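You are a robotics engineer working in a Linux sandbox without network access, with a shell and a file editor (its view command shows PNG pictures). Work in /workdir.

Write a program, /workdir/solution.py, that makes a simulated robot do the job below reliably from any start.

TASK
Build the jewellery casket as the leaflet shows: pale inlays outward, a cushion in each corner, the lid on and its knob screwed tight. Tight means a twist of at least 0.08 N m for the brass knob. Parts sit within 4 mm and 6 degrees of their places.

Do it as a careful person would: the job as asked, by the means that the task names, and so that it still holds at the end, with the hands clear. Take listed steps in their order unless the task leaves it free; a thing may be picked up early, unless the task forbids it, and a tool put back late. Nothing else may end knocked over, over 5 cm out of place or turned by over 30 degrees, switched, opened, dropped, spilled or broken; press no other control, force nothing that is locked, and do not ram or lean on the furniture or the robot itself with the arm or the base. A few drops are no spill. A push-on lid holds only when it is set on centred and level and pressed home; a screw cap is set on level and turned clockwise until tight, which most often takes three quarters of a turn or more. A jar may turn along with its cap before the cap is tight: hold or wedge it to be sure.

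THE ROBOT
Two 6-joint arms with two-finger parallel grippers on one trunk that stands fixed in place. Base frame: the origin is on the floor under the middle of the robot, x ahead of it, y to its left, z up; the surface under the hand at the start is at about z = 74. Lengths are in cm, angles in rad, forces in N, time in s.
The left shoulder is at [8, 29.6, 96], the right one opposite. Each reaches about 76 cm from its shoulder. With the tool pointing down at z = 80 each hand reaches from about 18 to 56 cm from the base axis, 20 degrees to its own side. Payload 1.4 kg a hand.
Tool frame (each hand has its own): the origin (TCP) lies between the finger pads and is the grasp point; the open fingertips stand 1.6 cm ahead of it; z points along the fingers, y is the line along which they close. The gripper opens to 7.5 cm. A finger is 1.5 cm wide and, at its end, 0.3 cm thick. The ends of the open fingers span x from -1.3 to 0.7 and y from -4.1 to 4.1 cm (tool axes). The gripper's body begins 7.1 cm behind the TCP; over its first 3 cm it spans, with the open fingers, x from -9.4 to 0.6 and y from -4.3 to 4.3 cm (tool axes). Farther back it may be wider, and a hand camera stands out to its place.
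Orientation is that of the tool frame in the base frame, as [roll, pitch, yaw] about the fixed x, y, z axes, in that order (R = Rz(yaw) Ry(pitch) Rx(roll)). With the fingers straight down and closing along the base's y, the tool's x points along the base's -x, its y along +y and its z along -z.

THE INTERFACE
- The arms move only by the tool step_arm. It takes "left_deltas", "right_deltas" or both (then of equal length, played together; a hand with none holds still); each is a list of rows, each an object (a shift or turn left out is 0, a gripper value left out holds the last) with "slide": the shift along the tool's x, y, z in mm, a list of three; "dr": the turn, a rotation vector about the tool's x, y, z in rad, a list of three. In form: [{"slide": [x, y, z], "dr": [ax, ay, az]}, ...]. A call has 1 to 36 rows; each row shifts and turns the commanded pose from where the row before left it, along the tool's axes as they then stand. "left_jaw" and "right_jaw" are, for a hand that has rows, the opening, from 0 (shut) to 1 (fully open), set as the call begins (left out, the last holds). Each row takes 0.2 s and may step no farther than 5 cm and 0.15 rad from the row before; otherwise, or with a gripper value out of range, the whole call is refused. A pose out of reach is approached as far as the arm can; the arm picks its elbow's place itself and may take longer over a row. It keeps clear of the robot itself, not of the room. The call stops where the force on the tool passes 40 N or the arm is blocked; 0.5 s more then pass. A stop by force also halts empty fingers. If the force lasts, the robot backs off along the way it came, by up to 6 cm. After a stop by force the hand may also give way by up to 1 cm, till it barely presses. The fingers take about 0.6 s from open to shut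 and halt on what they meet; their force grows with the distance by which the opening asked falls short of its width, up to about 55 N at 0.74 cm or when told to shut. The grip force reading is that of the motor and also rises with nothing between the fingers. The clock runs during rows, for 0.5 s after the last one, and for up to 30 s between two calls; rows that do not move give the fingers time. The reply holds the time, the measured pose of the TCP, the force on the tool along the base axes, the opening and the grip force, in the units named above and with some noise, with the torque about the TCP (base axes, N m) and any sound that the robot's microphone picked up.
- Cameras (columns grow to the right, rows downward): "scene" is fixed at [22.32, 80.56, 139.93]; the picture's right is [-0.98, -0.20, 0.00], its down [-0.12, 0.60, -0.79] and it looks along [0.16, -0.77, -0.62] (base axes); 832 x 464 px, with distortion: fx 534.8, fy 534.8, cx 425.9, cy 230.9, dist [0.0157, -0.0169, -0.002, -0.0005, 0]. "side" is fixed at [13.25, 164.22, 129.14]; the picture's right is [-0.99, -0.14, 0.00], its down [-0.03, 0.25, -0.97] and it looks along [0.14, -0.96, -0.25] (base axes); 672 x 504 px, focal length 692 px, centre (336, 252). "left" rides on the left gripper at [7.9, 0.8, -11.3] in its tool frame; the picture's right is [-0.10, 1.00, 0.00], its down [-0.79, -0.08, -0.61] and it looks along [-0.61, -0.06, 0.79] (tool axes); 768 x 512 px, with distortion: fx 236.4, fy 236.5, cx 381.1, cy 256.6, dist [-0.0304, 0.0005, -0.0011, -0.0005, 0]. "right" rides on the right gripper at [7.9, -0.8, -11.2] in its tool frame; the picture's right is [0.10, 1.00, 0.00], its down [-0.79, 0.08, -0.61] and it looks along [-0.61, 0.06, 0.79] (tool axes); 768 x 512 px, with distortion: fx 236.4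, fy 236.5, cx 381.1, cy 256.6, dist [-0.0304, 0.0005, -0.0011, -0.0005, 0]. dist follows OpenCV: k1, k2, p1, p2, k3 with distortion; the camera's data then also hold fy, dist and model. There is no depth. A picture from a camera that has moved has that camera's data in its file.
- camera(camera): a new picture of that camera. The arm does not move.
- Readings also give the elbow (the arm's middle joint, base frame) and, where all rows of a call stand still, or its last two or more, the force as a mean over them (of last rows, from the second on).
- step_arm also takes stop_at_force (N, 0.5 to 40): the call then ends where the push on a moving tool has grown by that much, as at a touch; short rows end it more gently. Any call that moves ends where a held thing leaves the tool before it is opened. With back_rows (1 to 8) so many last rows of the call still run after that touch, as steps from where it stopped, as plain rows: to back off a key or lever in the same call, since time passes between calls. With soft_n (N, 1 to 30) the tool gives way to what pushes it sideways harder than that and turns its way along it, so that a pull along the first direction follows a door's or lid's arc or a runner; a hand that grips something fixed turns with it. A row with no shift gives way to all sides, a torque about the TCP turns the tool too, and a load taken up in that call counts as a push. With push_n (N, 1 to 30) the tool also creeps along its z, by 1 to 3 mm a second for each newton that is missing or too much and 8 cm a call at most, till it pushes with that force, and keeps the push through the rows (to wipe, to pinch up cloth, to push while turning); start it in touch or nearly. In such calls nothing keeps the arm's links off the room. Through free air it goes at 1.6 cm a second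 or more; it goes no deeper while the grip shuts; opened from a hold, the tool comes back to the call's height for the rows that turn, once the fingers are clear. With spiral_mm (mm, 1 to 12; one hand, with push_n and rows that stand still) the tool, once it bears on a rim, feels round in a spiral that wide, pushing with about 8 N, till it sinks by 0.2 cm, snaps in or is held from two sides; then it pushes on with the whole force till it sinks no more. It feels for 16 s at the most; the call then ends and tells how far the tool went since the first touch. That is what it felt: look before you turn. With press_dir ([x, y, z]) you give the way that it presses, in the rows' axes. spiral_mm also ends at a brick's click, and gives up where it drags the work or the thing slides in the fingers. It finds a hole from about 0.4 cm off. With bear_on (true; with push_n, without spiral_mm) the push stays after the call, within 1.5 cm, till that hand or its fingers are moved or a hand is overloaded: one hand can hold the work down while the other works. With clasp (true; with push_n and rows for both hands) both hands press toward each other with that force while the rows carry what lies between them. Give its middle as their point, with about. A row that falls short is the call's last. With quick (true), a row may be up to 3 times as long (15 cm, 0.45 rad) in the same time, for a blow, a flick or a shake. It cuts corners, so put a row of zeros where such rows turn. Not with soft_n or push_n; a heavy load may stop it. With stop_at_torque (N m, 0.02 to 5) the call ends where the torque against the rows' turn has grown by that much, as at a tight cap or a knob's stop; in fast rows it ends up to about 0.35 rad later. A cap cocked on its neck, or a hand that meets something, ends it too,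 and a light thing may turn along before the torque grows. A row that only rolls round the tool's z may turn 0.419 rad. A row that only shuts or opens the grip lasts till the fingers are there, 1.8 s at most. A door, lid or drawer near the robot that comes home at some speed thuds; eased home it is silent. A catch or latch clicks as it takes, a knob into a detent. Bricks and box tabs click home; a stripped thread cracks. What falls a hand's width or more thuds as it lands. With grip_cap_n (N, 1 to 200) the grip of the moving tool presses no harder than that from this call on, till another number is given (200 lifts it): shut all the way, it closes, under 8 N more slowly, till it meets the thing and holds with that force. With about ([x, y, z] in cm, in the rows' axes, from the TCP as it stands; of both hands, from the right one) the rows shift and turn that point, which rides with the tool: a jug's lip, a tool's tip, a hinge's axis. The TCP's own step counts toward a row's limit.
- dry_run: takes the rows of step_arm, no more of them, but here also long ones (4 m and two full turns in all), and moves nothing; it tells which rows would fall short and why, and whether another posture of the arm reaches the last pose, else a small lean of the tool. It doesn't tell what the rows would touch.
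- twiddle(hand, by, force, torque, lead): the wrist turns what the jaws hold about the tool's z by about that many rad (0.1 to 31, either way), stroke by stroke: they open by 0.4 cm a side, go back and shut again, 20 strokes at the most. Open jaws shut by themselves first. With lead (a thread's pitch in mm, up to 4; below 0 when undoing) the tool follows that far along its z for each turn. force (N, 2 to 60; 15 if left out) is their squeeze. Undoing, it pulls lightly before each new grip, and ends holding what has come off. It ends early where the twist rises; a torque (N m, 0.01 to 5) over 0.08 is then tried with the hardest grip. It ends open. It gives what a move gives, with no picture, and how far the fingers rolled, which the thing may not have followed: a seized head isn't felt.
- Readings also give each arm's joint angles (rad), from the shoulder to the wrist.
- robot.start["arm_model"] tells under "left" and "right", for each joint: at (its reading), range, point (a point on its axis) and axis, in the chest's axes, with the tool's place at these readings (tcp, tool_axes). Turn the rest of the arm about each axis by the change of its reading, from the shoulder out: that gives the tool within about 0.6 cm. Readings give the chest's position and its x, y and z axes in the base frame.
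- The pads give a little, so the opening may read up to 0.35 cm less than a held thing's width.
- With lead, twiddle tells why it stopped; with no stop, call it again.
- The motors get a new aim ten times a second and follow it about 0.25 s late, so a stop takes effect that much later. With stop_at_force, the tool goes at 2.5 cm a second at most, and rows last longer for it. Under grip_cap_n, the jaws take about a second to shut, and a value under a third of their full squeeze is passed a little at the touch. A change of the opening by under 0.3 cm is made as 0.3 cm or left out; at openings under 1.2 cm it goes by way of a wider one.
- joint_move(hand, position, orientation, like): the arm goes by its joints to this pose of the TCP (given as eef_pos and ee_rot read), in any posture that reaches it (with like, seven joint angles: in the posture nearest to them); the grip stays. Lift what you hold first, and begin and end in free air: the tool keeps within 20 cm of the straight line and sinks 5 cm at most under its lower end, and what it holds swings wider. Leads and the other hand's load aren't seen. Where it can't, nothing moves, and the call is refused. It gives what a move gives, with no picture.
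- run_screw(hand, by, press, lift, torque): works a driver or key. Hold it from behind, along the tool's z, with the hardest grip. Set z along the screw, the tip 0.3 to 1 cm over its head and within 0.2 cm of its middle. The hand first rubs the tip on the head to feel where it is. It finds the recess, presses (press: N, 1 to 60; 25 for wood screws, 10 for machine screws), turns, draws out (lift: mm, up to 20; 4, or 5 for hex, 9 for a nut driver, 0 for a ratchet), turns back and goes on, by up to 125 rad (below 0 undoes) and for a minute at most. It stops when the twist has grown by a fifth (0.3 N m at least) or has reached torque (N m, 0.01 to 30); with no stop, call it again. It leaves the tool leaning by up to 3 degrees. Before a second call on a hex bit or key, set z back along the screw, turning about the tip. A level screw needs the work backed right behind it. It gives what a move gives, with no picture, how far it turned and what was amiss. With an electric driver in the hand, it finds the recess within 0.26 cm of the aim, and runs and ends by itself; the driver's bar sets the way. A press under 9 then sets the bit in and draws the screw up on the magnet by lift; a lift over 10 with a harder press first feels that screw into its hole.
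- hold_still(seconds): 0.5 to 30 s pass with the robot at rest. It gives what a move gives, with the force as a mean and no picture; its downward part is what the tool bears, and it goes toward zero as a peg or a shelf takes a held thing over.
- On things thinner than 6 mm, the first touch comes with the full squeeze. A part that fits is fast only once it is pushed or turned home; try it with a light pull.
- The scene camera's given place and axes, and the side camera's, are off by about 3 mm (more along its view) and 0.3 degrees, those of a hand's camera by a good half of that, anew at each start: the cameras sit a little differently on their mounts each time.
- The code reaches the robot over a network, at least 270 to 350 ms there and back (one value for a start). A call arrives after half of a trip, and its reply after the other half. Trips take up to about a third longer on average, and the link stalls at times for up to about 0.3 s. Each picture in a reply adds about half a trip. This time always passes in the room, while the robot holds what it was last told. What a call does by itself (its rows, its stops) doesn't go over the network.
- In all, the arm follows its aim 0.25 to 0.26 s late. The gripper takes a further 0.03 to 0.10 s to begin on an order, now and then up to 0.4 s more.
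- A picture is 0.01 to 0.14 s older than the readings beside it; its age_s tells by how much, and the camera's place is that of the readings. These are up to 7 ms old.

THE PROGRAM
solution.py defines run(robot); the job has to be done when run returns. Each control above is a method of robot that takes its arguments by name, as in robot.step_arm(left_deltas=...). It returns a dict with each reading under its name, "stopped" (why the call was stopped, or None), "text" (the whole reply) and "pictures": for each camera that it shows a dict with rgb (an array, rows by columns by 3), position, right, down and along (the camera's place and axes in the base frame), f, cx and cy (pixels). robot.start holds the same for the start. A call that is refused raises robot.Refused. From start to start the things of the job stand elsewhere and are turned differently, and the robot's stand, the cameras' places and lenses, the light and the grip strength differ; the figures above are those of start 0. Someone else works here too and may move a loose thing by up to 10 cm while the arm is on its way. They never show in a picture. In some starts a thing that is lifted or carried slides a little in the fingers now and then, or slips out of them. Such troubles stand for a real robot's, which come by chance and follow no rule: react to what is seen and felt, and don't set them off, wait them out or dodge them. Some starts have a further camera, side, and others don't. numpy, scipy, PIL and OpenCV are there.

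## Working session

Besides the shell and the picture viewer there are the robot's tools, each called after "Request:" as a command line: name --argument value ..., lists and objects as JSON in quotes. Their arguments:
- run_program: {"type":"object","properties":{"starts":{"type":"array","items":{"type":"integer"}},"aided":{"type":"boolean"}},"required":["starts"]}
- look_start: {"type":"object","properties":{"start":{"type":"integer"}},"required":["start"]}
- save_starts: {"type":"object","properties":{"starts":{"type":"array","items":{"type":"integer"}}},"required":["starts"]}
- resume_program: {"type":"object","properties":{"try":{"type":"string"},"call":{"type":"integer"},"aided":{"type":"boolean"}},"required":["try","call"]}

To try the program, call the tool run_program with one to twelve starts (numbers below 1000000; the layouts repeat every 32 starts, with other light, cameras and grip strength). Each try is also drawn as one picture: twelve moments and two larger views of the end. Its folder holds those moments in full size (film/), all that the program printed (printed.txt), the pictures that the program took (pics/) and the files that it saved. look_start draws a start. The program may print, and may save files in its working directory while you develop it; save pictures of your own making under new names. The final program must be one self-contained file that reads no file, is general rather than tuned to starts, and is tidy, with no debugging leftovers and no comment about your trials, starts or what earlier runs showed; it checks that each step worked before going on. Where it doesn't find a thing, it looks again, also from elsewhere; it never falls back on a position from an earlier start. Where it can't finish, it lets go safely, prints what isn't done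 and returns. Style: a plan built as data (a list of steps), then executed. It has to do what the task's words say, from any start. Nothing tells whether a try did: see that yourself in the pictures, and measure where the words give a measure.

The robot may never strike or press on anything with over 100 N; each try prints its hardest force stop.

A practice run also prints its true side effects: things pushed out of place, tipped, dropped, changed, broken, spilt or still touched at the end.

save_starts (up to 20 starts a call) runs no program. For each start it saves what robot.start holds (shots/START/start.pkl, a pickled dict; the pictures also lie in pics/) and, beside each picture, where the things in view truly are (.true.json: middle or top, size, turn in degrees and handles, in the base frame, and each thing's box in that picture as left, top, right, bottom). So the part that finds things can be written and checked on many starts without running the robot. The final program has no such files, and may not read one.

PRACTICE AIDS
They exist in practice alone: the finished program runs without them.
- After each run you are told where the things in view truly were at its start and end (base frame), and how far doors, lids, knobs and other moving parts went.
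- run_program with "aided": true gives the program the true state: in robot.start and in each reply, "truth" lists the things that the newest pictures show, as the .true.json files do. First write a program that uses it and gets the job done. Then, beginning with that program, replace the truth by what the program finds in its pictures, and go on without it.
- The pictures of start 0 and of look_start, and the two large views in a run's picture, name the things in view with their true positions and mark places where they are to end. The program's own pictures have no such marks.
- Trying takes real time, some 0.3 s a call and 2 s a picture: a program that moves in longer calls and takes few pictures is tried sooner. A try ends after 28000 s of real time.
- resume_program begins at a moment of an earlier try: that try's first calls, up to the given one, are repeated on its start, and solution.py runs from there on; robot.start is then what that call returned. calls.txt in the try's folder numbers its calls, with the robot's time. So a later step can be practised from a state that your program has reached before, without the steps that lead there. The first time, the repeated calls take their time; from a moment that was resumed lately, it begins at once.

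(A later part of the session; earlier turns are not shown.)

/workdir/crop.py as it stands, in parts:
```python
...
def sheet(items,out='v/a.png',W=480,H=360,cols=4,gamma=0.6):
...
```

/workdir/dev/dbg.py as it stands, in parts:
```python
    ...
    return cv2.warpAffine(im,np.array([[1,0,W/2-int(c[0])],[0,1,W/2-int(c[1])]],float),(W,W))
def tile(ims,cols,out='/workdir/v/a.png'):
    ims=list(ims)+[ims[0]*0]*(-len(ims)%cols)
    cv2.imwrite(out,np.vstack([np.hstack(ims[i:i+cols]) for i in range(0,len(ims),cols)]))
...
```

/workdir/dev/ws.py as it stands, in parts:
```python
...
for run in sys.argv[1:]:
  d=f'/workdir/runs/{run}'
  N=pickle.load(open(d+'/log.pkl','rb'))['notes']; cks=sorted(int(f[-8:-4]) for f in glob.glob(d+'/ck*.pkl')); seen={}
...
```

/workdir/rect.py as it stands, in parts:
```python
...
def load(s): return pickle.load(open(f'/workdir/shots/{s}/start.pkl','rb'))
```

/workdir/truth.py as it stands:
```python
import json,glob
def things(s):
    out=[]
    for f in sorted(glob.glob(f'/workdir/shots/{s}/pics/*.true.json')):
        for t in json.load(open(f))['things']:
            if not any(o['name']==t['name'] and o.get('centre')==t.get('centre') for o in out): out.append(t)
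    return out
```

Request:
run_program --starts '[6017,6018,6019,6023,6024,6026,6027,6029,6037,6040,6041,6047]'

```text
start 6017: the program ran to its end; ended at 1880 s after 1097 calls; force stops 0; side effects: none; picture: runs/041_start6017/film.png
truly, at the start (base frame, cm): corner post middle [36.8, -2.2, 78.2], turned -112.0 degrees; corner post middle [43.9, 2.9, 78.2], turned 85.0 degrees; corner post middle [33.8, 5.3, 77.1], turned 161.0 degrees; corner post middle [36.7, -35.6, 78.2], turned -97.0 degrees; long side panel middle [63.4, 14.5, 77.6], turned -90.0 degrees; long side panel middle [59.1, 14.5, 77.6], turned -90.0 degrees; short end panel middle [54.8, 14.5, 77.6], turned -90.0 degrees; short end panel middle [50.5, 14.5, 77.6], turned -90.0 degrees; long divider middle [46.2, 14.5, 76.8], turned -90.0 degrees; cross divider middle [41.9, 14.5, 76.8], turned -90.0 degrees; cross divider middle [37.6, 14.5, 76.8], turned -90.0 degrees; red velvet cushion middle [46.2, -36.5, 76.5], turned -164.0 degrees; red velvet cushion middle [32.5, -12.9, 76.0], turned 152.0 degrees; red velvet cushion middle [43.3, -44.8, 76.5], turned 92.0 degrees; red velvet cushion middle [36.7, -42.2, 76.5], turned -38.0 degrees; casket lid middle [58.7, -35.0, 77.5], turned -90.0 degrees
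truly, at the end (base frame, cm): corner post middle [47.6, -17.1, 78.6], turned 180.0 degrees; corner post middle [59.4, -1.3, 78.6], turned -1.0 degrees; corner post middle [48.0, -1.0, 78.6], turned 88.0 degrees; corner post middle [59.0, -17.3, 78.6], turned -92.0 degrees; long side panel middle [47.8, -9.0, 79.2], turned -92.0 degrees; long side panel middle [59.2, -9.3, 79.2], turned 88.0 degrees; short end panel middle [53.6, -1.2, 79.2], turned 178.0 degrees; short end panel middle [53.2, -17.2, 79.2], turned -2.0 degrees; long divider middle [53.5, -9.2, 78.4], turned -91.0 degrees; cross divider middle [53.4, -11.8, 78.4], turned -2.0 degrees; cross divider middle [53.5, -6.6, 78.4], turned -2.0 degrees; red velvet cushion middle [56.4, -4.1, 78.1], turned -179.0 degrees; red velvet cushion middle [56.0, -14.7, 78.1], turned -92.0 degrees; red velvet cushion middle [50.6, -4.0, 78.1], turned 86.0 degrees; red velvet cushion middle [50.5, -14.3, 78.1], turned 3.0 degrees; casket lid middle [53.5, -9.2, 82.1], turned -94.0 degrees

start 6018: the program ran to its end; ended at 1982 s after 1138 calls; force stops 0; side effects: none; picture: runs/041_start6018/film.png
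truly, at the start (base frame, cm): corner post middle [61.2, 18.0, 78.2], turned 27.0 degrees; corner post middle [47.8, 18.2, 78.2], turned 136.0 degrees; corner post middle [55.6, 17.3, 78.2], turned 13.0 degrees; corner post middle [37.1, 17.4, 78.2], turned -128.0 degrees; long side panel middle [58.4, 29.5, 77.6], turned -90.0 degrees; long side panel middle [54.1, 29.5, 77.6], turned -90.0 degrees; short end panel middle [49.8, 29.5, 77.6], turned -90.0 degrees; short end panel middle [45.5, 29.5, 77.6], turned -90.0 degrees; long divider middle [41.2, 29.5, 76.8], turned -90.0 degrees; cross divider middle [36.9, 29.5, 76.8], turned -90.0 degrees; cross divider middle [32.6, 29.5, 76.8], turned -90.0 degrees; red velvet cushion middle [28.7, 12.5, 76.3], turned 50.0 degrees; red velvet cushion middle [38.4, -22.3, 76.5], turned -179.0 degrees; red velvet cushion middle [28.3, -30.4, 76.1], turned -177.0 degrees; red velvet cushion middle [27.6, 5.2, 76.0], turned -112.0 degrees; casket lid middle [53.7, -20.0, 77.5], turned -90.0 degrees
truly, at the end (base frame, cm): corner post middle [54.4, 13.2, 78.6], turned 0.0 degrees; corner post middle [42.9, -2.7, 78.6], turned 180.0 degrees; corner post middle [43.0, 13.3, 78.6], turned 89.0 degrees; corner post middle [54.2, -2.9, 78.6], turned -91.0 degrees; long side panel middle [43.0, 5.3, 79.2], turned -91.0 degrees; long side panel middle [54.3, 5.2, 79.2], turned 89.0 degrees; short end panel middle [48.5, -2.8, 79.2], turned -1.0 degrees; short end panel middle [48.7, 13.2, 79.2], turned 179.0 degrees; long divider middle [48.6, 5.3, 78.4], turned -90.0 degrees; cross divider middle [48.6, 7.8, 78.4], turned -1.0 degrees; cross divider middle [48.6, 2.6, 78.4], turned 0.0 degrees; red velvet cushion middle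 [51.3, 0.1, 78.1], turned -90.0 degrees; casket lid middle [48.7, 5.2, 82.1], turned -93.0 degrees; brass knob middle [48.7, 5.2, 83.8], turned 49.0 degrees; blue flannel middle [41.0, 77.2, 76.2], its own corners [[35.6, 76.9, 74.1], [40.4, 84.5, 74.1], [44.7, 85.1, 74.3], [40.9, 65.4, 74.6]], 20% lying open; black jar lid middle [56.0, 64.0, 74.7], turned 90.0 degrees

start 6019: the program ran to its end; ended at 1914 s after 1098 calls; force stops 0; side effects: none; picture: runs/041_start6019/film.png
truly, at the start (base frame, cm): corner post middle [26.8, 10.6, 77.1], turned 127.0 degrees; corner post middle [27.0, 1.5, 77.1], turned -112.0 degrees; corner post middle [31.1, -7.4, 78.2], turned 57.0 degrees; corner post middle [36.1, 14.5, 78.2], turned 32.0 degrees; long side panel middle [58.4, 24.5, 77.6], turned -90.0 degrees; long side panel middle [54.1, 24.5, 77.6], turned -90.0 degrees; short end panel middle [49.8, 24.5, 77.6], turned -90.0 degrees; short end panel middle [45.5, 24.5, 77.6], turned -90.0 degrees; long divider middle [41.2, 24.5, 76.8], turned -90.0 degrees; cross divider middle [36.9, 24.5, 76.8], turned -90.0 degrees; cross divider middle [32.6, 24.5, 76.8], turned -90.0 degrees; red velvet cushion middle [34.5, -38.0, 76.2], turned -117.0 degrees; red velvet cushion middle [42.6, -24.7, 76.5], turned -143.0 degrees; red velvet cushion middle [27.2, -21.2, 75.9], turned 161.0 degrees; red velvet cushion middle [30.9, -30.6, 76.5], turned 178.0 degrees; casket lid middle [53.7, -25.0, 77.5], turned -90.0 degrees
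truly, at the end (base frame, cm): corner post middle [42.8, 9.0, 78.6], turned 89.0 degrees; corner post middle [42.4, -7.0, 78.6], turned 179.0 degrees; corner post middle [53.7, -7.3, 78.6], turned -92.0 degrees; corner post middle [54.1, 8.7, 78.6], turned -1.0 degrees; long side panel middle [42.6, 1.1, 79.2], turned -92.0 degrees; long side panel middle [53.9, 0.7, 79.2], turned 89.0 degrees; short end panel middle [48.0, -7.2, 79.2], turned -2.0 degrees; short end panel middle [48.5, 8.9, 79.2], turned 179.0 degrees; long divider middle [48.3, 0.8, 78.4], turned -92.0 degrees; cross divider middle [48.2, -1.8, 78.4], turned -2.0 degrees; cross divider middle [48.4, 3.5, 78.4], turned -2.0 degrees; red velvet cushion middle [51.1, 6.0, 78.1], turned 179.0 degrees; red velvet cushion middle [50.6, -4.7, 78.1], turned -92.0 degrees; red velvet cushion middle [45.4, 6.1, 78.1], turned -2.0 degrees; red velvet cushion middle [45.3, -4.5, 78.1], turned -92.0 degrees; casket lid middle [48.2, 0.8, 82.1], turned -93.0 degrees

start 6023: the program ran to its end; ended at 1826 s after 1085 calls; force stops 0; side effects: none; picture: runs/041_start6023/film.png
truly, at the start (base frame, cm): corner post middle [34.2, 2.6, 76.0], turned -112.0 degrees; corner post middle [22.5, -3.4, 77.1], turned 103.0 degrees; corner post middle [26.5, 10.6, 78.2], turned 89.0 degrees; corner post middle [52.2, -2.9, 78.2], turned 36.0 degrees; long side panel middle [53.4, 34.5, 77.6], turned -90.0 degrees; long side panel middle [49.1, 34.5, 77.6], turned -90.0 degrees; short end panel middle [44.8, 34.5, 77.6], turned -90.0 degrees; short end panel middle [40.5, 34.5, 77.6], turned -90.0 degrees; long divider middle [36.2, 34.5, 76.8], turned -90.0 degrees; cross divider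 middle [31.9, 34.5, 76.8], turned -90.0 degrees; cross divider middle [27.6, 34.5, 76.8], turned -90.0 degrees; red velvet cushion middle [32.2, -12.0, 76.5], turned -7.0 degrees; red velvet cushion middle [28.6, -28.9, 76.0], turned 36.0 degrees; red velvet cushion middle [24.9, -9.6, 76.5], turned -178.0 degrees; red velvet cushion middle [36.3, -19.2, 76.5], turned -4.0 degrees; casket lid middle [48.7, -15.0, 77.5], turned -90.0 degrees
truly, at the end (base frame, cm): corner post middle [50.6, 2.0, 78.6], turned -90.0 degrees; corner post middle [39.3, 18.1, 78.6], turned 89.0 degrees; corner post middle [39.3, 2.1, 78.6], turned 180.0 degrees; corner post middle [50.7, 18.0, 78.6], turned 0.0 degrees; long side panel middle [50.6, 10.0, 79.2], turned 90.0 degrees; long side panel middle [39.3, 10.1, 79.2], turned -90.0 degrees; short end panel middle [44.9, 2.0, 79.2], turned 0.0 degrees; short end panel middle [45.0, 18.1, 79.2], turned 180.0 degrees; long divider middle [44.9, 10.1, 78.4], turned -90.0 degrees; cross divider middle [44.9, 7.5, 78.4], turned -1.0 degrees; cross divider middle [44.9, 12.7, 78.4], turned -1.0 degrees; red velvet cushion middle [47.6, 15.2, 78.1], turned -90.0 degrees; red velvet cushion middle [42.0, 4.6, 78.1], turned 89.0 degrees; casket lid middle [45.0, 10.0, 82.1], turned -92.0 degrees; brass knob middle [45.0, 10.0, 83.8], turned 169.0 degrees; black jar lid middle [51.0, 69.0, 74.7], turned 90.0 degrees

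start 6024: the program ran to its end; ended at 2012 s after 1083 calls; force stops 0; side effects: none; picture: runs/041_start6024/film.png
truly, at the start (base frame, cm): corner post middle [39.7, 2.8, 78.2], turned -115.0 degrees; corner post middle [26.8, 15.9, 77.1], turned 99.0 degrees; corner post middle [36.4, -22.7, 78.2], turned -34.0 degrees; corner post middle [28.8, 11.0, 77.1], turned 8.0 degrees; long side panel middle [58.4, 19.5, 77.6], turned -90.0 degrees; long side panel middle [54.1, 19.5, 77.6], turned -90.0 degrees; short end panel middle [49.8, 19.5, 77.6], turned -90.0 degrees; short end panel middle [45.5, 19.5, 77.6], turned -90.0 degrees; long divider middle [41.2, 19.5, 76.8], turned -90.0 degrees; cross divider middle [36.9, 19.5, 76.8], turned -90.0 degrees; cross divider middle [32.6, 19.5, 76.8], turned -90.0 degrees; red velvet cushion middle [29.9, -11.7, 76.5], turned -10.0 degrees; red velvet cushion middle [41.2, -39.7, 76.5], turned -3.0 degrees; red velvet cushion middle [28.1, -24.0, 76.1], turned 3.0 degrees; red velvet cushion middle [30.8, -39.9, 76.5], turned 95.0 degrees; casket lid middle [53.7, -30.0, 77.5], turned -90.0 degrees
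truly, at the end (base frame, cm): corner post middle [54.1, 3.5, 78.6], turned -1.0 degrees; corner post middle [42.4, -12.3, 78.6], turned 178.0 degrees; corner post middle [53.6, -12.5, 78.6], turned -92.0 degrees; corner post middle [42.8, 3.9, 78.6], turned 88.0 degrees; long side panel middle [42.6, -4.1, 79.2], turned -91.0 degrees; long side panel middle [53.9, -4.6, 79.2], turned 88.0 degrees; short end panel middle [48.0, -12.4, 79.2], turned -1.0 degrees; short end panel middle [48.5, 3.7, 79.2], turned 178.0 degrees; long divider middle [48.3, -4.3, 78.4], turned -92.0 degrees; cross divider middle [48.3, -1.8, 78.4], turned -2.0 degrees; cross divider middle [48.2, -7.0, 78.4], turned -2.0 degrees; red velvet cushion middle [45.4, 1.1, 78.1], turned -6.0 degrees; casket lid middle [48.2, -4.2, 82.1], turned -94.0 degrees; brass knob middle [48.3, -4.2, 83.8], turned 45.0 degrees; blue flannel middle [41.0, 67.2, 76.2], its own corners [[35.6, 66.9, 74.1], [40.4, 74.4, 74.1], [44.7, 75.0, 74.3], [40.9, 55.4, 74.6]], 20% lying open; black jar lid middle [56.0, 54.0, 74.7], turned 90.0 degrees

start 6026: the program ran to its end; ended at 2226 s after 1266 calls; force stops 0; side effects: none; picture: runs/041_start6026/film.png
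truly, at the start (base frame, cm): corner post middle [41.5, 3.0, 78.2], turned -18.0 degrees; corner post middle [41.9, -1.4, 78.2], turned 109.0 degrees; corner post middle [46.0, 6.3, 78.2], turned 58.0 degrees; corner post middle [37.3, 8.9, 77.1], turned 18.0 degrees; long side panel middle [68.4, 14.5, 77.6], turned -90.0 degrees; long side panel middle [64.1, 14.5, 77.6], turned -90.0 degrees; short end panel middle [59.8, 14.5, 77.6], turned -90.0 degrees; short end panel middle [55.5, 14.5, 77.6], turned -90.0 degrees; long divider middle [51.2, 14.5, 76.8], turned -90.0 degrees; cross divider middle [46.9, 14.5, 76.8], turned -90.0 degrees; cross divider middle [42.6, 14.5, 76.8], turned -90.0 degrees; red velvet cushion middle [50.5, -36.5, 76.5], turned -30.0 degrees; red velvet cushion middle [51.6, -46.5, 76.5], turned -58.0 degrees; red velvet cushion middle [42.0, -49.1, 76.0], turned 36.0 degrees; red velvet cushion middle [38.2, -39.7, 76.1], turned -130.0 degrees; casket lid middle [63.7, -35.0, 77.5], turned -90.0 degrees
truly, at the end (base frame, cm): corner post middle [64.3, -16.8, 78.6], turned -91.0 degrees; corner post middle [52.9, -16.8, 78.6], turned -179.0 degrees; corner post middle [52.9, -0.8, 78.6], turned 90.0 degrees; corner post middle [64.2, -0.8, 78.6], turned 1.0 degrees; long side panel middle [52.9, -8.7, 79.2], turned -90.0 degrees; long side panel middle [64.3, -8.7, 79.2], turned 90.0 degrees; short end panel middle [58.6, -16.8, 79.2], turned 0.0 degrees; short end panel middle [58.5, -0.7, 79.2], turned -180.0 degrees; long divider middle [58.6, -8.7, 78.4], turned -90.0 degrees; cross divider middle [58.6, -11.3, 78.4], turned 0.0 degrees; cross divider middle [58.6, -6.1, 78.4], turned 0.0 degrees; red velvet cushion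 middle [61.4, -14.2, 78.1], turned -89.0 degrees; red velvet cushion middle [55.7, -3.4, 78.1], turned -1.0 degrees; casket lid middle [58.6, -8.8, 82.1], turned -92.0 degrees; brass knob middle [58.6, -8.8, 83.8], turned 30.0 degrees; blue flannel middle [51.0, 62.2, 76.2], its own corners [[45.6, 61.9, 74.1], [50.4, 69.4, 74.1], [54.7, 70.0, 74.3], [50.9, 50.4, 74.6]], 20% lying open

start 6027: the program ran to its end; ended at 2130 s after 1171 calls; force stops 0; side effects: none; picture: runs/041_start6027/film.png
truly, at the start (base frame, cm): corner post middle [55.7, 32.9, 78.2], turned 66.0 degrees; corner post middle [62.1, -12.4, 78.2], turned 172.0 degrees; corner post middle [45.1, -7.8, 78.2], turned -41.0 degrees; corner post middle [40.2, -32.8, 78.2], turned 73.0 degrees; long side panel middle [63.4, 24.5, 77.6], turned -90.0 degrees; long side panel middle [59.1, 24.5, 77.6], turned -90.0 degrees; short end panel middle [54.8, 24.5, 77.6], turned -90.0 degrees; short end panel middle [50.5, 24.5, 77.6], turned -90.0 degrees; long divider middle [46.2, 24.5, 76.8], turned -90.0 degrees; cross divider middle [41.9, 24.5, 76.8], turned -90.0 degrees; cross divider middle [37.6, 24.5, 76.8], turned -90.0 degrees; red velvet cushion middle [34.7, -5.0, 76.5], turned 88.0 degrees; red velvet cushion middle [47.8, -39.3, 75.9], turned -75.0 degrees; red velvet cushion middle [37.1, -27.1, 76.5], turned -69.0 degrees; red velvet cushion middle [41.1, -39.0, 76.0], turned -171.0 degrees; casket lid middle [58.7, -25.0, 77.5], turned -90.0 degrees
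truly, at the end (base frame, cm): corner post middle [59.1, 8.0, 78.6], turned 0.0 degrees; corner post middle [47.8, 8.1, 78.6], turned 89.0 degrees; corner post middle [59.1, -8.0, 78.6], turned -91.0 degrees; corner post middle [47.7, -8.0, 78.6], turned -180.0 degrees; long side panel middle [47.7, 0.1, 79.2], turned -90.0 degrees; long side panel middle [59.1, 0.0, 79.2], turned 90.0 degrees; short end panel middle [53.4, 8.0, 79.2], turned 180.0 degrees; short end panel middle [53.4, -8.0, 79.2], turned 0.0 degrees; long divider middle [53.4, 0.1, 78.4], turned -90.0 degrees; cross divider middle [53.4, 2.7, 78.4], turned 0.0 degrees; cross divider middle [53.4, -2.6, 78.4], turned 0.0 degrees; red velvet cushion middle [56.0, 5.3, 78.1], turned 0.0 degrees; red velvet cushion middle [50.9, 5.3, 78.1], turned -87.0 degrees; red velvet cushion middle [50.5, -5.3, 78.1], turned -3.0 degrees; red velvet cushion middle [55.9, -5.4, 78.1], turned -90.0 degrees; casket lid middle [53.4, 0.0, 82.1], turned -92.0 degrees

start 6029: the program ran to its end; ended at 4605 s after 2814 calls; force stops 0; side effects: none; picture: runs/041_start6029/film.png
truly, at the start (base frame, cm): corner post middle [32.5, -3.3, 77.1], turned 22.0 degrees; corner post middle [64.1, -23.1, 78.2], turned 39.0 degrees; corner post middle [31.8, -11.9, 77.1], turned 116.0 degrees; corner post middle [35.6, -14.8, 78.2], turned 95.0 degrees; long side panel middle [63.4, 14.5, 77.6], turned -90.0 degrees; long side panel middle [59.1, 14.5, 77.6], turned -90.0 degrees; short end panel middle [54.8, 14.5, 77.6], turned -90.0 degrees; short end panel middle [50.5, 14.5, 77.6], turned -90.0 degrees; long divider middle [46.2, 14.5, 76.8], turned -90.0 degrees; cross divider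 middle [41.9, 14.5, 76.8], turned -90.0 degrees; cross divider middle [37.6, 14.5, 76.8], turned -90.0 degrees; red velvet cushion middle [33.7, -23.7, 76.3], turned -96.0 degrees; red velvet cushion middle [34.7, -45.6, 76.5], turned -97.0 degrees; red velvet cushion middle [45.8, -43.6, 76.5], turned -118.0 degrees; red velvet cushion middle [37.4, -34.6, 76.5], turned 97.0 degrees; casket lid middle [58.7, -35.0, 77.5], turned -90.0 degrees
truly, at the end (base frame, cm): corner post middle [48.3, -1.4, 78.6], turned 88.0 degrees; corner post middle [59.5, -1.8, 78.6], turned -2.0 degrees; corner post middle [47.6, -17.4, 78.6], turned 178.0 degrees; corner post middle [58.8, -17.8, 78.6], turned -2.0 degrees; long side panel middle [47.9, -9.4, 79.2], turned -92.0 degrees; long side panel middle [60.5, -11.4, 77.0], turned 110.0 degrees; short end panel middle [53.9, -1.6, 79.2], turned 178.0 degrees; short end panel middle [53.3, -17.6, 79.2], turned -3.0 degrees; long divider middle [53.7, -9.6, 78.4], turned -92.0 degrees; cross divider middle [53.7, -7.0, 78.9], turned -2.0 degrees; cross divider middle [53.5, -12.2, 78.8], turned -2.0 degrees; red velvet cushion middle [43.5, -31.1, 76.5], turned -49.0 degrees; red velvet cushion middle [37.0, -22.3, 76.5], turned -93.0 degrees; red velvet cushion middle [43.0, -42.8, 76.5], turned -120.0 degrees; red velvet cushion middle [34.9, -33.4, 76.5], turned 95.0 degrees; casket lid middle [56.2, -34.7, 77.5], turned -92.0 degrees
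Stopped, since the cross divider has not gone all the way down. Not done: fit cross divider, fit cushion, fit lid, fit knob, tighten knob, fit lid with knob, push_back mat

start 6037: the program ran to its end; ended at 2896 s after 1764 calls; force stops 0; side effects: none; picture: runs/041_start6037/film.png
truly, at the start (base frame, cm): corner post middle [64.9, 12.1, 74.9], turned -104.0 degrees; corner post middle [26.5, -17.6, 77.1], turned -105.0 degrees; corner post middle [36.6, -9.6, 78.2], turned 21.0 degrees; corner post middle [28.4, -12.7, 77.1], turned 123.0 degrees; long side panel middle [58.4, 24.5, 77.6], turned -90.0 degrees; long side panel middle [54.1, 24.5, 77.6], turned -90.0 degrees; short end panel middle [49.8, 24.5, 77.6], turned -90.0 degrees; short end panel middle [45.5, 24.5, 77.6], turned -90.0 degrees; long divider middle [41.2, 24.5, 76.8], turned -90.0 degrees; cross divider middle [36.9, 24.5, 76.8], turned -90.0 degrees; cross divider middle [32.6, 24.5, 76.8], turned -90.0 degrees; red velvet cushion middle [38.2, 5.2, 76.5], turned -179.0 degrees; red velvet cushion middle [40.2, -28.6, 76.5], turned 2.0 degrees; red velvet cushion middle [28.1, 9.0, 76.1], turned -31.0 degrees; red velvet cushion middle [32.8, -37.9, 76.2], turned -86.0 degrees; casket lid middle [53.7, -25.0, 77.5], turned -90.0 degrees
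truly, at the end (base frame, cm): corner post middle [54.4, 7.9, 78.6], turned 0.0 degrees; corner post middle [43.2, -8.1, 78.6], turned -180.0 degrees; corner post middle [54.4, -8.1, 78.6], turned -90.0 degrees; corner post middle [43.2, 7.9, 78.6], turned 90.0 degrees; long side panel middle [43.2, -0.1, 79.2], turned -90.0 degrees; long side panel middle [54.4, -0.1, 79.2], turned 90.0 degrees; short end panel middle [48.9, 7.9, 79.2], turned 180.0 degrees; short end panel middle [48.7, -8.1, 79.2], turned 0.0 degrees; long divider middle [48.8, -0.1, 78.4], turned -90.0 degrees; cross divider middle [48.8, -2.7, 78.4], turned 0.0 degrees; cross divider middle [48.8, 2.5, 78.4], turned 0.0 degrees; red velvet cushion middle [51.5, 5.2, 78.1], turned 94.0 degrees; red velvet cushion middle [51.4, -5.5, 78.1], turned 91.0 degrees; red velvet cushion middle [46.0, -5.5, 78.1], turned 0.0 degrees; red velvet cushion middle [45.8, 5.0, 78.1], turned 92.0 degrees; casket lid middle [48.7, -0.1, 82.1], turned -89.0 degrees

start 6040: the program ran to its end; ended at 2913 s after 1695 calls; force stops 0; side effects: none; picture: runs/041_start6040/film.png
truly, at the start (base frame, cm): corner post middle [24.7, -0.4, 78.2], turned -163.0 degrees; corner post middle [18.0, -0.1, 77.1], turned -57.0 degrees; corner post middle [25.9, -12.9, 78.2], turned 175.0 degrees; corner post middle [28.8, 24.4, 78.2], turned -178.0 degrees; long side panel middle [48.4, 34.5, 77.6], turned -90.0 degrees; long side panel middle [44.1, 34.5, 77.6], turned -90.0 degrees; short end panel middle [39.8, 34.5, 77.6], turned -90.0 degrees; short end panel middle [35.5, 34.5, 77.6], turned -90.0 degrees; long divider middle [31.2, 34.5, 76.8], turned -90.0 degrees; cross divider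 middle [26.9, 34.5, 76.8], turned -90.0 degrees; cross divider middle [22.6, 34.5, 76.8], turned -90.0 degrees; red velvet cushion middle [21.0, -26.3, 76.5], turned 148.0 degrees; red velvet cushion middle [28.9, -29.4, 75.4], turned -115.0 degrees; red velvet cushion middle [19.6, 5.0, 76.5], turned 91.0 degrees; red velvet cushion middle [18.5, -6.3, 76.2], turned -155.0 degrees; casket lid middle [43.7, -15.0, 77.5], turned -90.0 degrees
truly, at the end (base frame, cm): corner post middle [36.4, 18.1, 78.6], turned 88.0 degrees; corner post middle [36.0, 2.1, 78.6], turned 179.0 degrees; corner post middle [47.3, 1.8, 78.6], turned -92.0 degrees; corner post middle [47.7, 17.8, 78.6], turned -1.0 degrees; long side panel middle [36.2, 10.1, 79.2], turned -92.0 degrees; long side panel middle [47.5, 9.7, 79.2], turned 88.0 degrees; short end panel middle [41.6, 1.9, 79.2], turned -2.0 degrees; short end panel middle [42.1, 17.9, 79.2], turned 178.0 degrees; long divider middle [41.8, 9.9, 78.4], turned -92.0 degrees; cross divider middle [41.7, 7.3, 78.4], turned -2.0 degrees; cross divider middle [42.0, 12.5, 78.4], turned -2.0 degrees; red velvet cushion middle [39.0, 15.3, 78.1], turned 88.0 degrees; red velvet cushion middle [44.6, 15.3, 78.1], turned 86.0 degrees; red velvet cushion middle [44.4, 4.6, 78.1], turned 91.0 degrees; red velvet cushion middle [38.8, 4.7, 78.1], turned 177.0 degrees; casket lid middle [41.9, 9.9, 82.1], turned -94.0 degrees

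start 6041: the program ran to its end; ended at 2133 s after 1187 calls; force stops 0; side effects: none; picture: runs/041_start6041/film.png
truly, at the start (base frame, cm): corner post middle [44.7, 37.2, 78.2], turned -179.0 degrees; corner post middle [50.8, -14.7, 78.2], turned 39.0 degrees; corner post middle [68.6, -7.5, 78.2], turned 75.0 degrees; corner post middle [38.7, 14.6, 77.1], turned 19.0 degrees; long side panel middle [68.4, 29.5, 77.6], turned -90.0 degrees; long side panel middle [64.1, 29.5, 77.6], turned -90.0 degrees; short end panel middle [59.8, 29.5, 77.6], turned -90.0 degrees; short end panel middle [55.5, 29.5, 77.6], turned -90.0 degrees; long divider middle [51.2, 29.5, 76.8], turned -90.0 degrees; cross divider middle [46.9, 29.5, 76.8], turned -90.0 degrees; cross divider middle [42.6, 29.5, 76.8], turned -90.0 degrees; red velvet cushion middle [37.3, -8.5, 75.9], turned 102.0 degrees; red velvet cushion middle [52.1, -24.5, 76.5], turned -94.0 degrees; red velvet cushion middle [38.1, 2.9, 76.1], turned 108.0 degrees; red velvet cushion middle [50.9, -31.1, 76.5], turned -43.0 degrees; casket lid middle [63.7, -20.0, 77.5], turned -90.0 degrees
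truly, at the end (base frame, cm): corner post middle [52.5, 13.6, 78.6], turned 89.0 degrees; corner post middle [63.5, -2.6, 78.6], turned -91.0 degrees; corner post middle [52.3, -2.4, 78.6], turned 180.0 degrees; corner post middle [63.7, 13.5, 78.6], turned -1.0 degrees; long side panel middle [63.6, 5.4, 79.2], turned 89.0 degrees; long side panel middle [52.4, 5.6, 79.2], turned -91.0 degrees; short end panel middle [57.9, -2.5, 79.2], turned -1.0 degrees; short end panel middle [58.1, 13.5, 79.2], turned 179.0 degrees; long divider middle [58.0, 5.6, 78.4], turned -91.0 degrees; cross divider middle [58.0, 3.0, 78.4], turned -1.0 degrees; cross divider middle [58.0, 8.2, 78.4], turned -1.0 degrees; red velvet cushion middle [60.5, 10.7, 78.1], turned 0.0 degrees; red velvet cushion middle [55.0, 0.2, 78.1], turned 5.0 degrees; red velvet cushion middle [55.2, 10.8, 78.1], turned -2.0 degrees; red velvet cushion middle [60.8, 0.3, 78.1], turned -107.0 degrees; casket lid middle [58.1, 5.6, 82.1], turned -90.0 degrees

start 6047: the program ran to its end; ended at 1883 s after 1064 calls; force stops 0; side effects: none; picture: runs/041_start6047/film.png
truly, at the start (base frame, cm): corner post middle [60.5, -9.7, 78.2], turned 83.0 degrees; corner post middle [37.8, -7.7, 78.2], turned -168.0 degrees; corner post middle [52.2, -12.8, 78.2], turned 72.0 degrees; corner post middle [26.3, 9.6, 77.1], turned 173.0 degrees; long side panel middle [58.4, 24.5, 77.6], turned -90.0 degrees; long side panel middle [54.1, 24.5, 77.6], turned -90.0 degrees; short end panel middle [49.8, 24.5, 77.6], turned -90.0 degrees; short end panel middle [45.5, 24.5, 77.6], turned -90.0 degrees; long divider middle [41.2, 24.5, 76.8], turned -90.0 degrees; cross divider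 middle [36.9, 24.5, 76.8], turned -90.0 degrees; cross divider middle [32.6, 24.5, 76.8], turned -90.0 degrees; red velvet cushion middle [28.1, -0.3, 76.1], turned 29.0 degrees; red velvet cushion middle [42.6, -15.0, 76.5], turned 174.0 degrees; red velvet cushion middle [40.8, -38.4, 76.1], turned -7.0 degrees; red velvet cushion middle [47.0, -38.6, 76.0], turned -4.0 degrees; casket lid middle [53.7, -25.0, 77.5], turned -90.0 degrees
truly, at the end (base frame, cm): corner post middle [43.2, 7.5, 78.6], turned 89.0 degrees; corner post middle [54.5, -8.6, 78.6], turned -91.0 degrees; corner post middle [43.1, -8.5, 78.6], turned -180.0 degrees; corner post middle [54.5, 7.5, 78.6], turned 0.0 degrees; long side panel middle [43.2, -0.5, 79.2], turned -90.0 degrees; long side panel middle [54.5, -0.5, 79.2], turned 90.0 degrees; short end panel middle [48.8, 7.5, 79.2], turned 179.0 degrees; short end panel middle [48.8, -8.5, 79.2], turned -1.0 degrees; long divider middle [48.8, -0.5, 78.4], turned -90.0 degrees; cross divider middle [48.8, -3.1, 78.4], turned 0.0 degrees; cross divider middle [48.9, 2.1, 78.4], turned 0.0 degrees; red velvet cushion middle [45.9, -5.9, 78.1], turned 88.0 degrees; red velvet cushion middle [51.4, 4.8, 78.1], turned 89.0 degrees; red velvet cushion middle [51.5, -5.6, 78.1], turned 89.0 degrees; red velvet cushion middle [45.9, 4.6, 78.1], turned -2.0 degrees; casket lid middle [48.8, -0.5, 82.1], turned -93.0 degrees
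```

```bash
cd /workdir; ls runs/041_start6029 runs/041_start6029/film | head -40; ls runs/041_start6029/pics | wc -l; head -5 runs/041_start6029/calls.txt | cut -c1-200; for d in runs/041_*; do echo $d $(cat $d/printed.txt | head -3 | cut -c1-150); done
```

```text
runs/041_start6029:
calls.txt
film
film.png
pics
printed.txt
solution.py

runs/041_start6029/film:
00_0s.png
01_2371s.png
02_3327s.png
03_3533s.png
04_3794s.png
05_3942s.png
06_4027s.png
07_4119s.png
08_4272s.png
09_4385s.png
10_4531s.png
11_4605s.png
1328
1 0.2 s camera
2 1.5 s dry_run
3 4.0 s step_arm
4 4.6 s dry_run
5 8.1 s step_arm
runs/041_start6017
runs/041_start6018
runs/041_start6019
runs/041_start6023
runs/041_start6024
runs/041_start6026
runs/041_start6027
runs/041_start6029 Stopped, since the cross divider has not gone all the way down. Not done: fit cross divider, fit cushion, fit lid, fit knob, tighten knob, fit lid wit
runs/041_start6037
runs/041_start6040
runs/041_start6041
runs/041_start6047
```

View /workdir/runs/041_start6029/film.png

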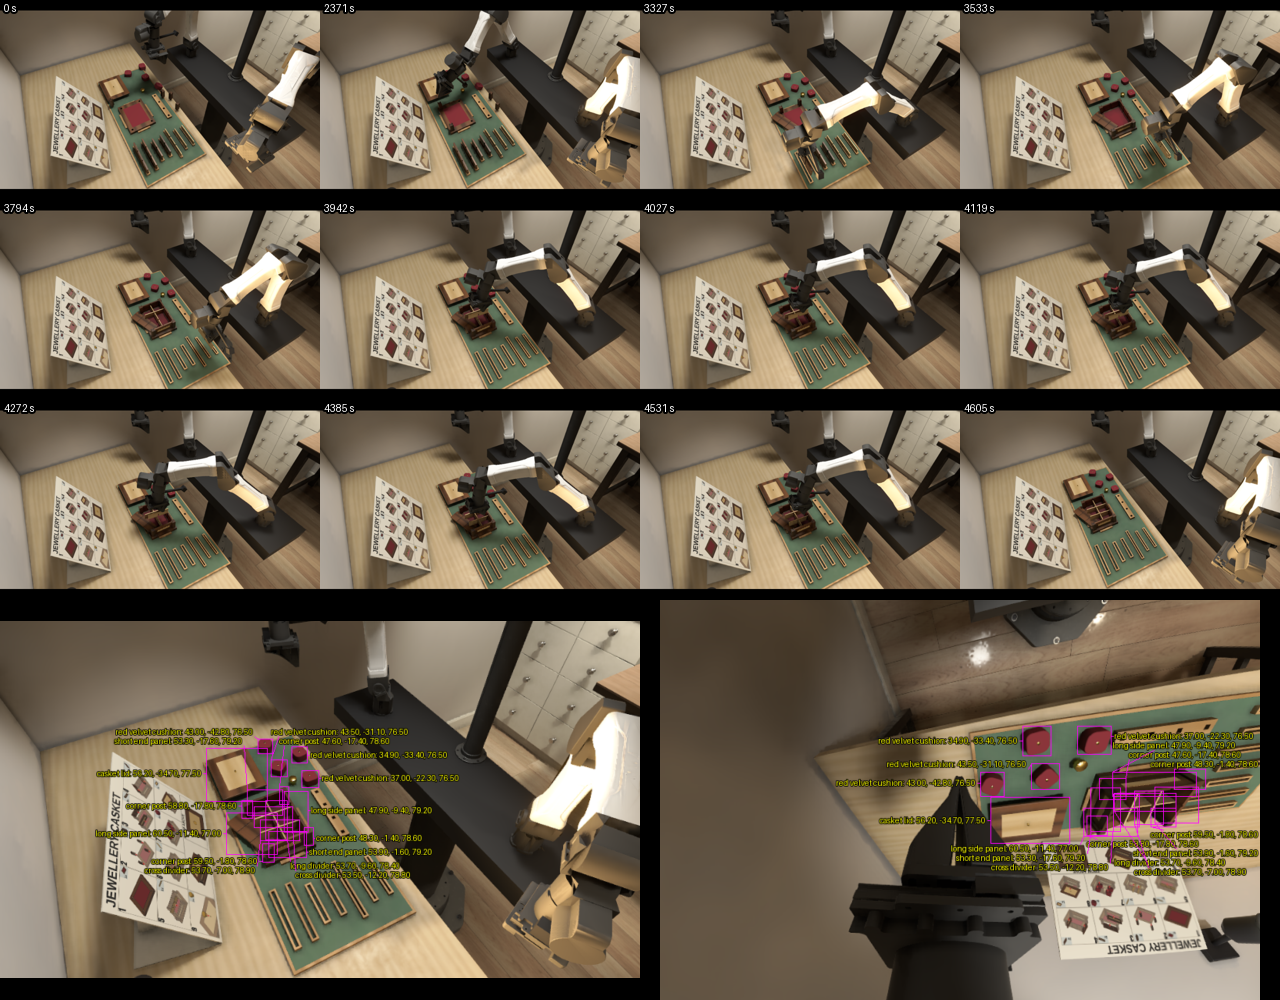

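```bash
cd /workdir/runs; ls -ld --time-style=full-iso 041_* | cut -c30-; ls -l --time-style=full-iso 041_start6047/film.png 041_start6029/film.png | cut -c25-; ls 041_start6029/pics | head -8; cat 041_start6029/pics/$(ls 041_start6029/pics | grep json | sed -n 20p); grep -n "joint_move" 041_start6029/calls.txt | awk '{printf "%s@%ds ", $1,$2}' | sed 's/[0-9]*://g'
```

```text
 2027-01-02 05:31:55.303608986 +0000 041_start6017
 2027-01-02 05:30:12.835605240 +0000 041_start6018
 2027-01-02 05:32:02.283609241 +0000 041_start6019
 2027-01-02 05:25:29.815594896 +0000 041_start6023
 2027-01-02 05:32:37.599610531 +0000 041_start6024
 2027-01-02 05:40:38.783628118 +0000 041_start6026
 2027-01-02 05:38:01.439622367 +0000 041_start6027
 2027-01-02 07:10:27.287825064 +0000 041_start6029
 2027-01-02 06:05:04.611681693 +0000 041_start6037
 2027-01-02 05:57:30.999665114 +0000 041_start6040
 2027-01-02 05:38:03.455622441 +0000 041_start6041
 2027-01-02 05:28:32.895601588 +0000 041_start6047
 1433227 1970-01-01 00:00:00.000000000 +0000 041_start6029/film.png
 1311794 1970-01-01 00:00:00.000000000 +0000 041_start6047/film.png
000_left.json
000_left.png
000_right.json
000_right.png
000_scene.json
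000_scene.png
000_side.json
000_side.png
{"position": [46.94, -2.76, 86.78], "right": [-0.0989, 0.9896, -0.1041], "down": [0.2216, 0.1239, 0.9672], "along": [0.9701, 0.0727, -0.2316], "f": 236.4, "cx": 381.1, "cy": 256.6, "fy": 236.5, "dist": [-0.0304, 0.0005, -0.0011, -0.0005, 0], "model": "radial", "age_s": 0.043}35@100s 160@300s 240@428s 361@623s 444@752s 458@776s 541@908s 646@1077s 782@1288s 862@1420s 865@1425s 992@1626s 1141@1855s 1252@2035s 1295@2104s 1335@2169s 1372@2259s 1401@2307s 1452@2392s 1497@2468s 1528@2517s 1557@2569s 1588@2620s 1648@2750s 1692@2823s 1806@3016s 1932@3217s 1985@3300s 2031@3370s 2072@3437s 2114@3508s 2159@3582s 2212@3681s 2266@3769s 2310@3844s 2362@3923s 2414@4002s 2476@4093s 2518@4158s 2583@4253s 2683@4396s 2685@4403s 2783@4543s 2785@4547s 
```

```bash
cd /workdir; cat > dev/sheet.py <<'EOF'
"""sheet.py run cam x y z half_cm ncols calls... : crops of the pictures nearest to those calls, about a point."""
import sys,glob,json,numpy as np,cv2
run,cam=sys.argv[1:3]; P=np.array(list(map(float,sys.argv[3:6]))); half=float(sys.argv[6]); nc=int(sys.argv[7])
d=f'/workdir/runs/{run}'
cams=[int(l.split()[0]) for l in open(d+'/calls.txt') if l.split()[-1]=='camera']
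pics=[(cams[int(f.split('/')[-1].split('_')[0])-1],f) for f in glob.glob(d+f'/pics/*_{cam}.png') if not f.split('/')[-1].startswith('000')]
pics.sort(); sel=[]
for a in sys.argv[8:]:
    if ':' in a:
        lo,hi=map(int,a.split(':')); sel+=[p for p in pics if lo<=p[0]<=hi]
    else: sel.append(min(pics,key=lambda p:abs(p[0]-int(a))))
S=1260//nc; tiles=[]
for c,f in sel:
    j=json.load(open(f[:-3]+'json')); im=cv2.imread(f); v=P-j['position']; z=max(v@j['along'],3)
    u=j['cx']+j['f']*(v@j['right'])/z; w=j['cy']+j['f']*(v@j['down'])/z; r=j['f']*half/z
    M=np.array([[S/2/r,0,S/2-u*S/2/r],[0,S/2/r,S/2-w*S/2/r]]); t=cv2.warpAffine(im,M,(S,S),flags=cv2.INTER_CUBIC)
    t=(255*(t/255.)**0.7).astype(np.uint8); cv2.putText(t,str(c),(3,14),0,0.5,(0,255,255),1); tiles.append(t)
while len(tiles)%nc: tiles.append(np.zeros((S,S,3),np.uint8))
cv2.imwrite('/workdir/v/a.png',np.vstack([np.hstack(tiles[i:i+nc]) for i in range(0,len(tiles),nc)])); print(len(sel))
EOF
python dev/sheet.py 041_start6029 scene 50 -8 77 22 5 35 160 240 361 444 541 646 782 862 992 1141 1252 1295 1335 1372 1401 1452 1497 1528 1557 1588 1648 1692 1806 1932
```

```text
Traceback (most recent call last):
  File "/workdir/dev/sheet.py", line 6, in <module>
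    pics=[(cams[int(f.split('/')[-1].split('_')[0])-1],f) for f in glob.glob(d+f'/pics/*_{cam}.png') if not f.split('/')[-1].startswith('000')]
           ~~~~^^^^^^^^^^^^^^^^^^^^^^^^^^^^^^^^^^^^^^^
IndexError: list index out of range
```

View /workdir/v/a.png

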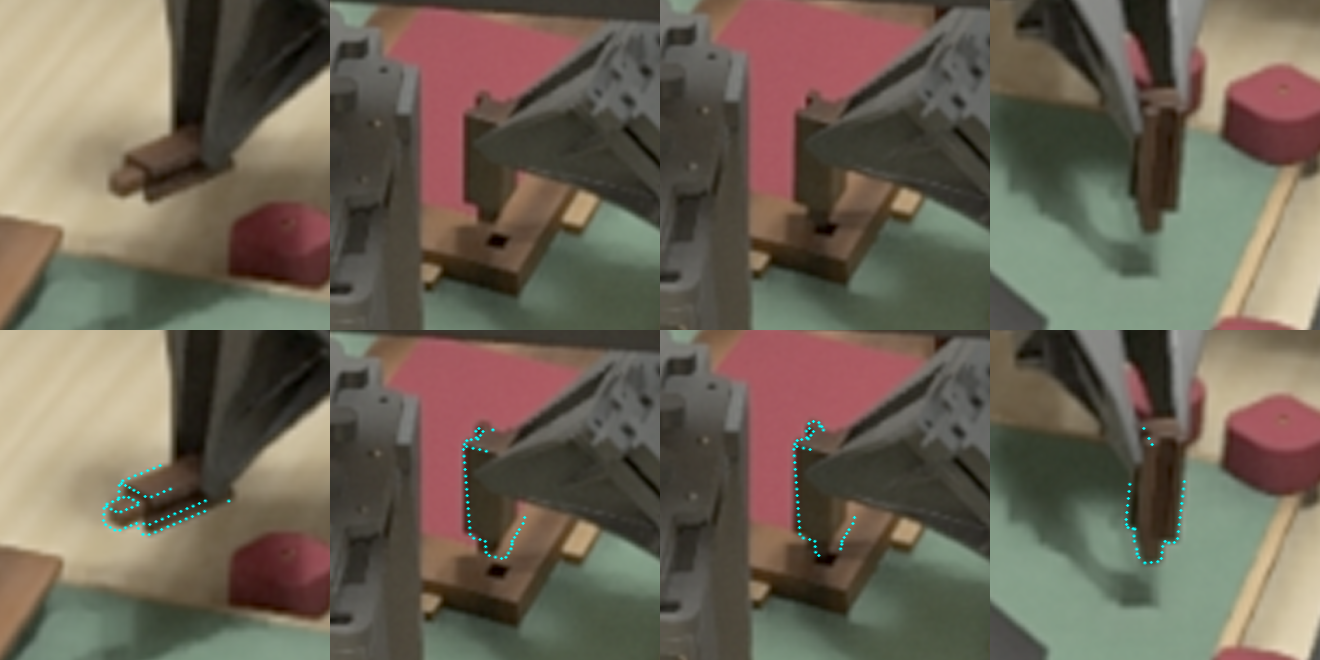

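```bash
cd /workdir; ls runs/041_start6029/pics | grep png | sed -n '5,16p;655,670p' | tr '\n' ' '; echo; grep -c camera runs/041_start6029/calls.txt; grep -n "def load_run" -A22 dev/data.py
```

```text
001_scene.png 007_scene.png 010_right.png 014_right.png 019_right.png 023_right.png 030_left.png 034_left.png 038_left.png 042_left.png 052_right.png 054_right.png 943_right.png 950_right.png 956_right.png 966_right.png 971_right.png 976_right.png 979_right.png 980_scene.png 988_right.png 996_right.png 
660
9:def load_run(d,calls=None):
10-    L=pickle.load(open(f'/workdir/runs/{d}/log.pkl','rb')); views=[]
11-    files=[f for f in sorted(glob.glob(f'/workdir/runs/{d}/pics/*.png'),key=lambda f:int(os.path.basename(f).split('_')[0]))]
12-    first=os.path.basename(files[0]).split('_')[0]; files=[f for f in files if os.path.basename(f).split('_')[0]!=first or not L['start']['pictures']]
13-    for c,a,k in L['notes']:
14-        if ('pic' in k or 'shot' in k) and (calls is None or calls(c)):
15-            v=View(k['pic'] if 'pic' in k else load_pic(files[k['shot']-1])); v.T=k['T']; m=k['mask'] if 'pic' in k else np.frombuffer(zlib.decompress(k['mask']),np.uint8)
16-            v.mask=np.unpackbits(m)[:v.h*v.w].reshape(v.h,v.w)>0; v.call=c; v.what=a; v.k=k; views.append(v)
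17-    L['views']=views; return L
18-def true_base(s):
19-    lid=[x for x in things(s%32) if x['name']=='casket lid'][0]['centre']; return np.array([lid[0]-3.7,lid[1]+25,0])
20-def bgr(v): return (255*(v.rgb/255)**.7).astype(np.uint8)[...,::-1].copy()
21-def bench_of(L): return find_bench(View(L['start']['pictures']['scene']))
22-def true_loose(s,S):
23-    """True things expressed in the frame in which the run saw the bench (upright ones only are exact)."""
24-    M=S@frame(-true_base(s)); out=[]
25-    for t in things(s%32):
26-        if t['name']=='corner post': out.append(('post',M@frame(t['centre'],rz(t['yaw']*DEG)),t))
27-        if 'cushion' in t['name']: out.append(('cushion',M@frame(t['centre'],rz(t['yaw']*DEG)),t))
28-    return out
29-RUNS=[d for d in sorted(os.listdir('/workdir/runs')) if d[:3] in('009','010')]
30-def crop(v,P,cm=9,W=220,gamma=.8):
31-    C=apply(inv(v.T),P); c=v.project(P); s=W/(cm*v.f[0]/max(C[2],1))
```

```bash
cd /workdir; grep camera runs/041_start6029/calls.txt | head -8 | tr '\n' ';'; python - <<'EOF'
import re
s=open('/workdir/dev/sheet.py').read()
s=s.replace("pics=[(cams[int(f.split('/')[-1].split('_')[0])-1],f) for f in glob.glob(d+f'/pics/*_{cam}.png') if not f.split('/')[-1].startswith('000')]",
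"files=sorted((f for f in glob.glob(d+'/pics/*.png') if not f.split('/')[-1].startswith('000')),key=lambda f:int(f.split('/')[-1].split('_')[0]))\npics=[(c,f) for c,f in zip(cams,files) if f.endswith(cam+'.png')]")
open('/workdir/dev/sheet.py','w').write(s)
EOF
python dev/sheet.py 041_start6029 scene 50 -8 77 22 5 35 160 240 361 444 541 646 782 862 992 1141 1252 1295 1335 1372 1401 1452 1497 1528 1557 1588 1648 1692 1806 1932
```

```text
1 0.2 s camera;6 8.5 s camera;9 13.3 s camera;12 19.4 s camera;15 26.5 s camera;18 32.2 s camera;23 43.5 s camera;26 49.6 s camera;25
```

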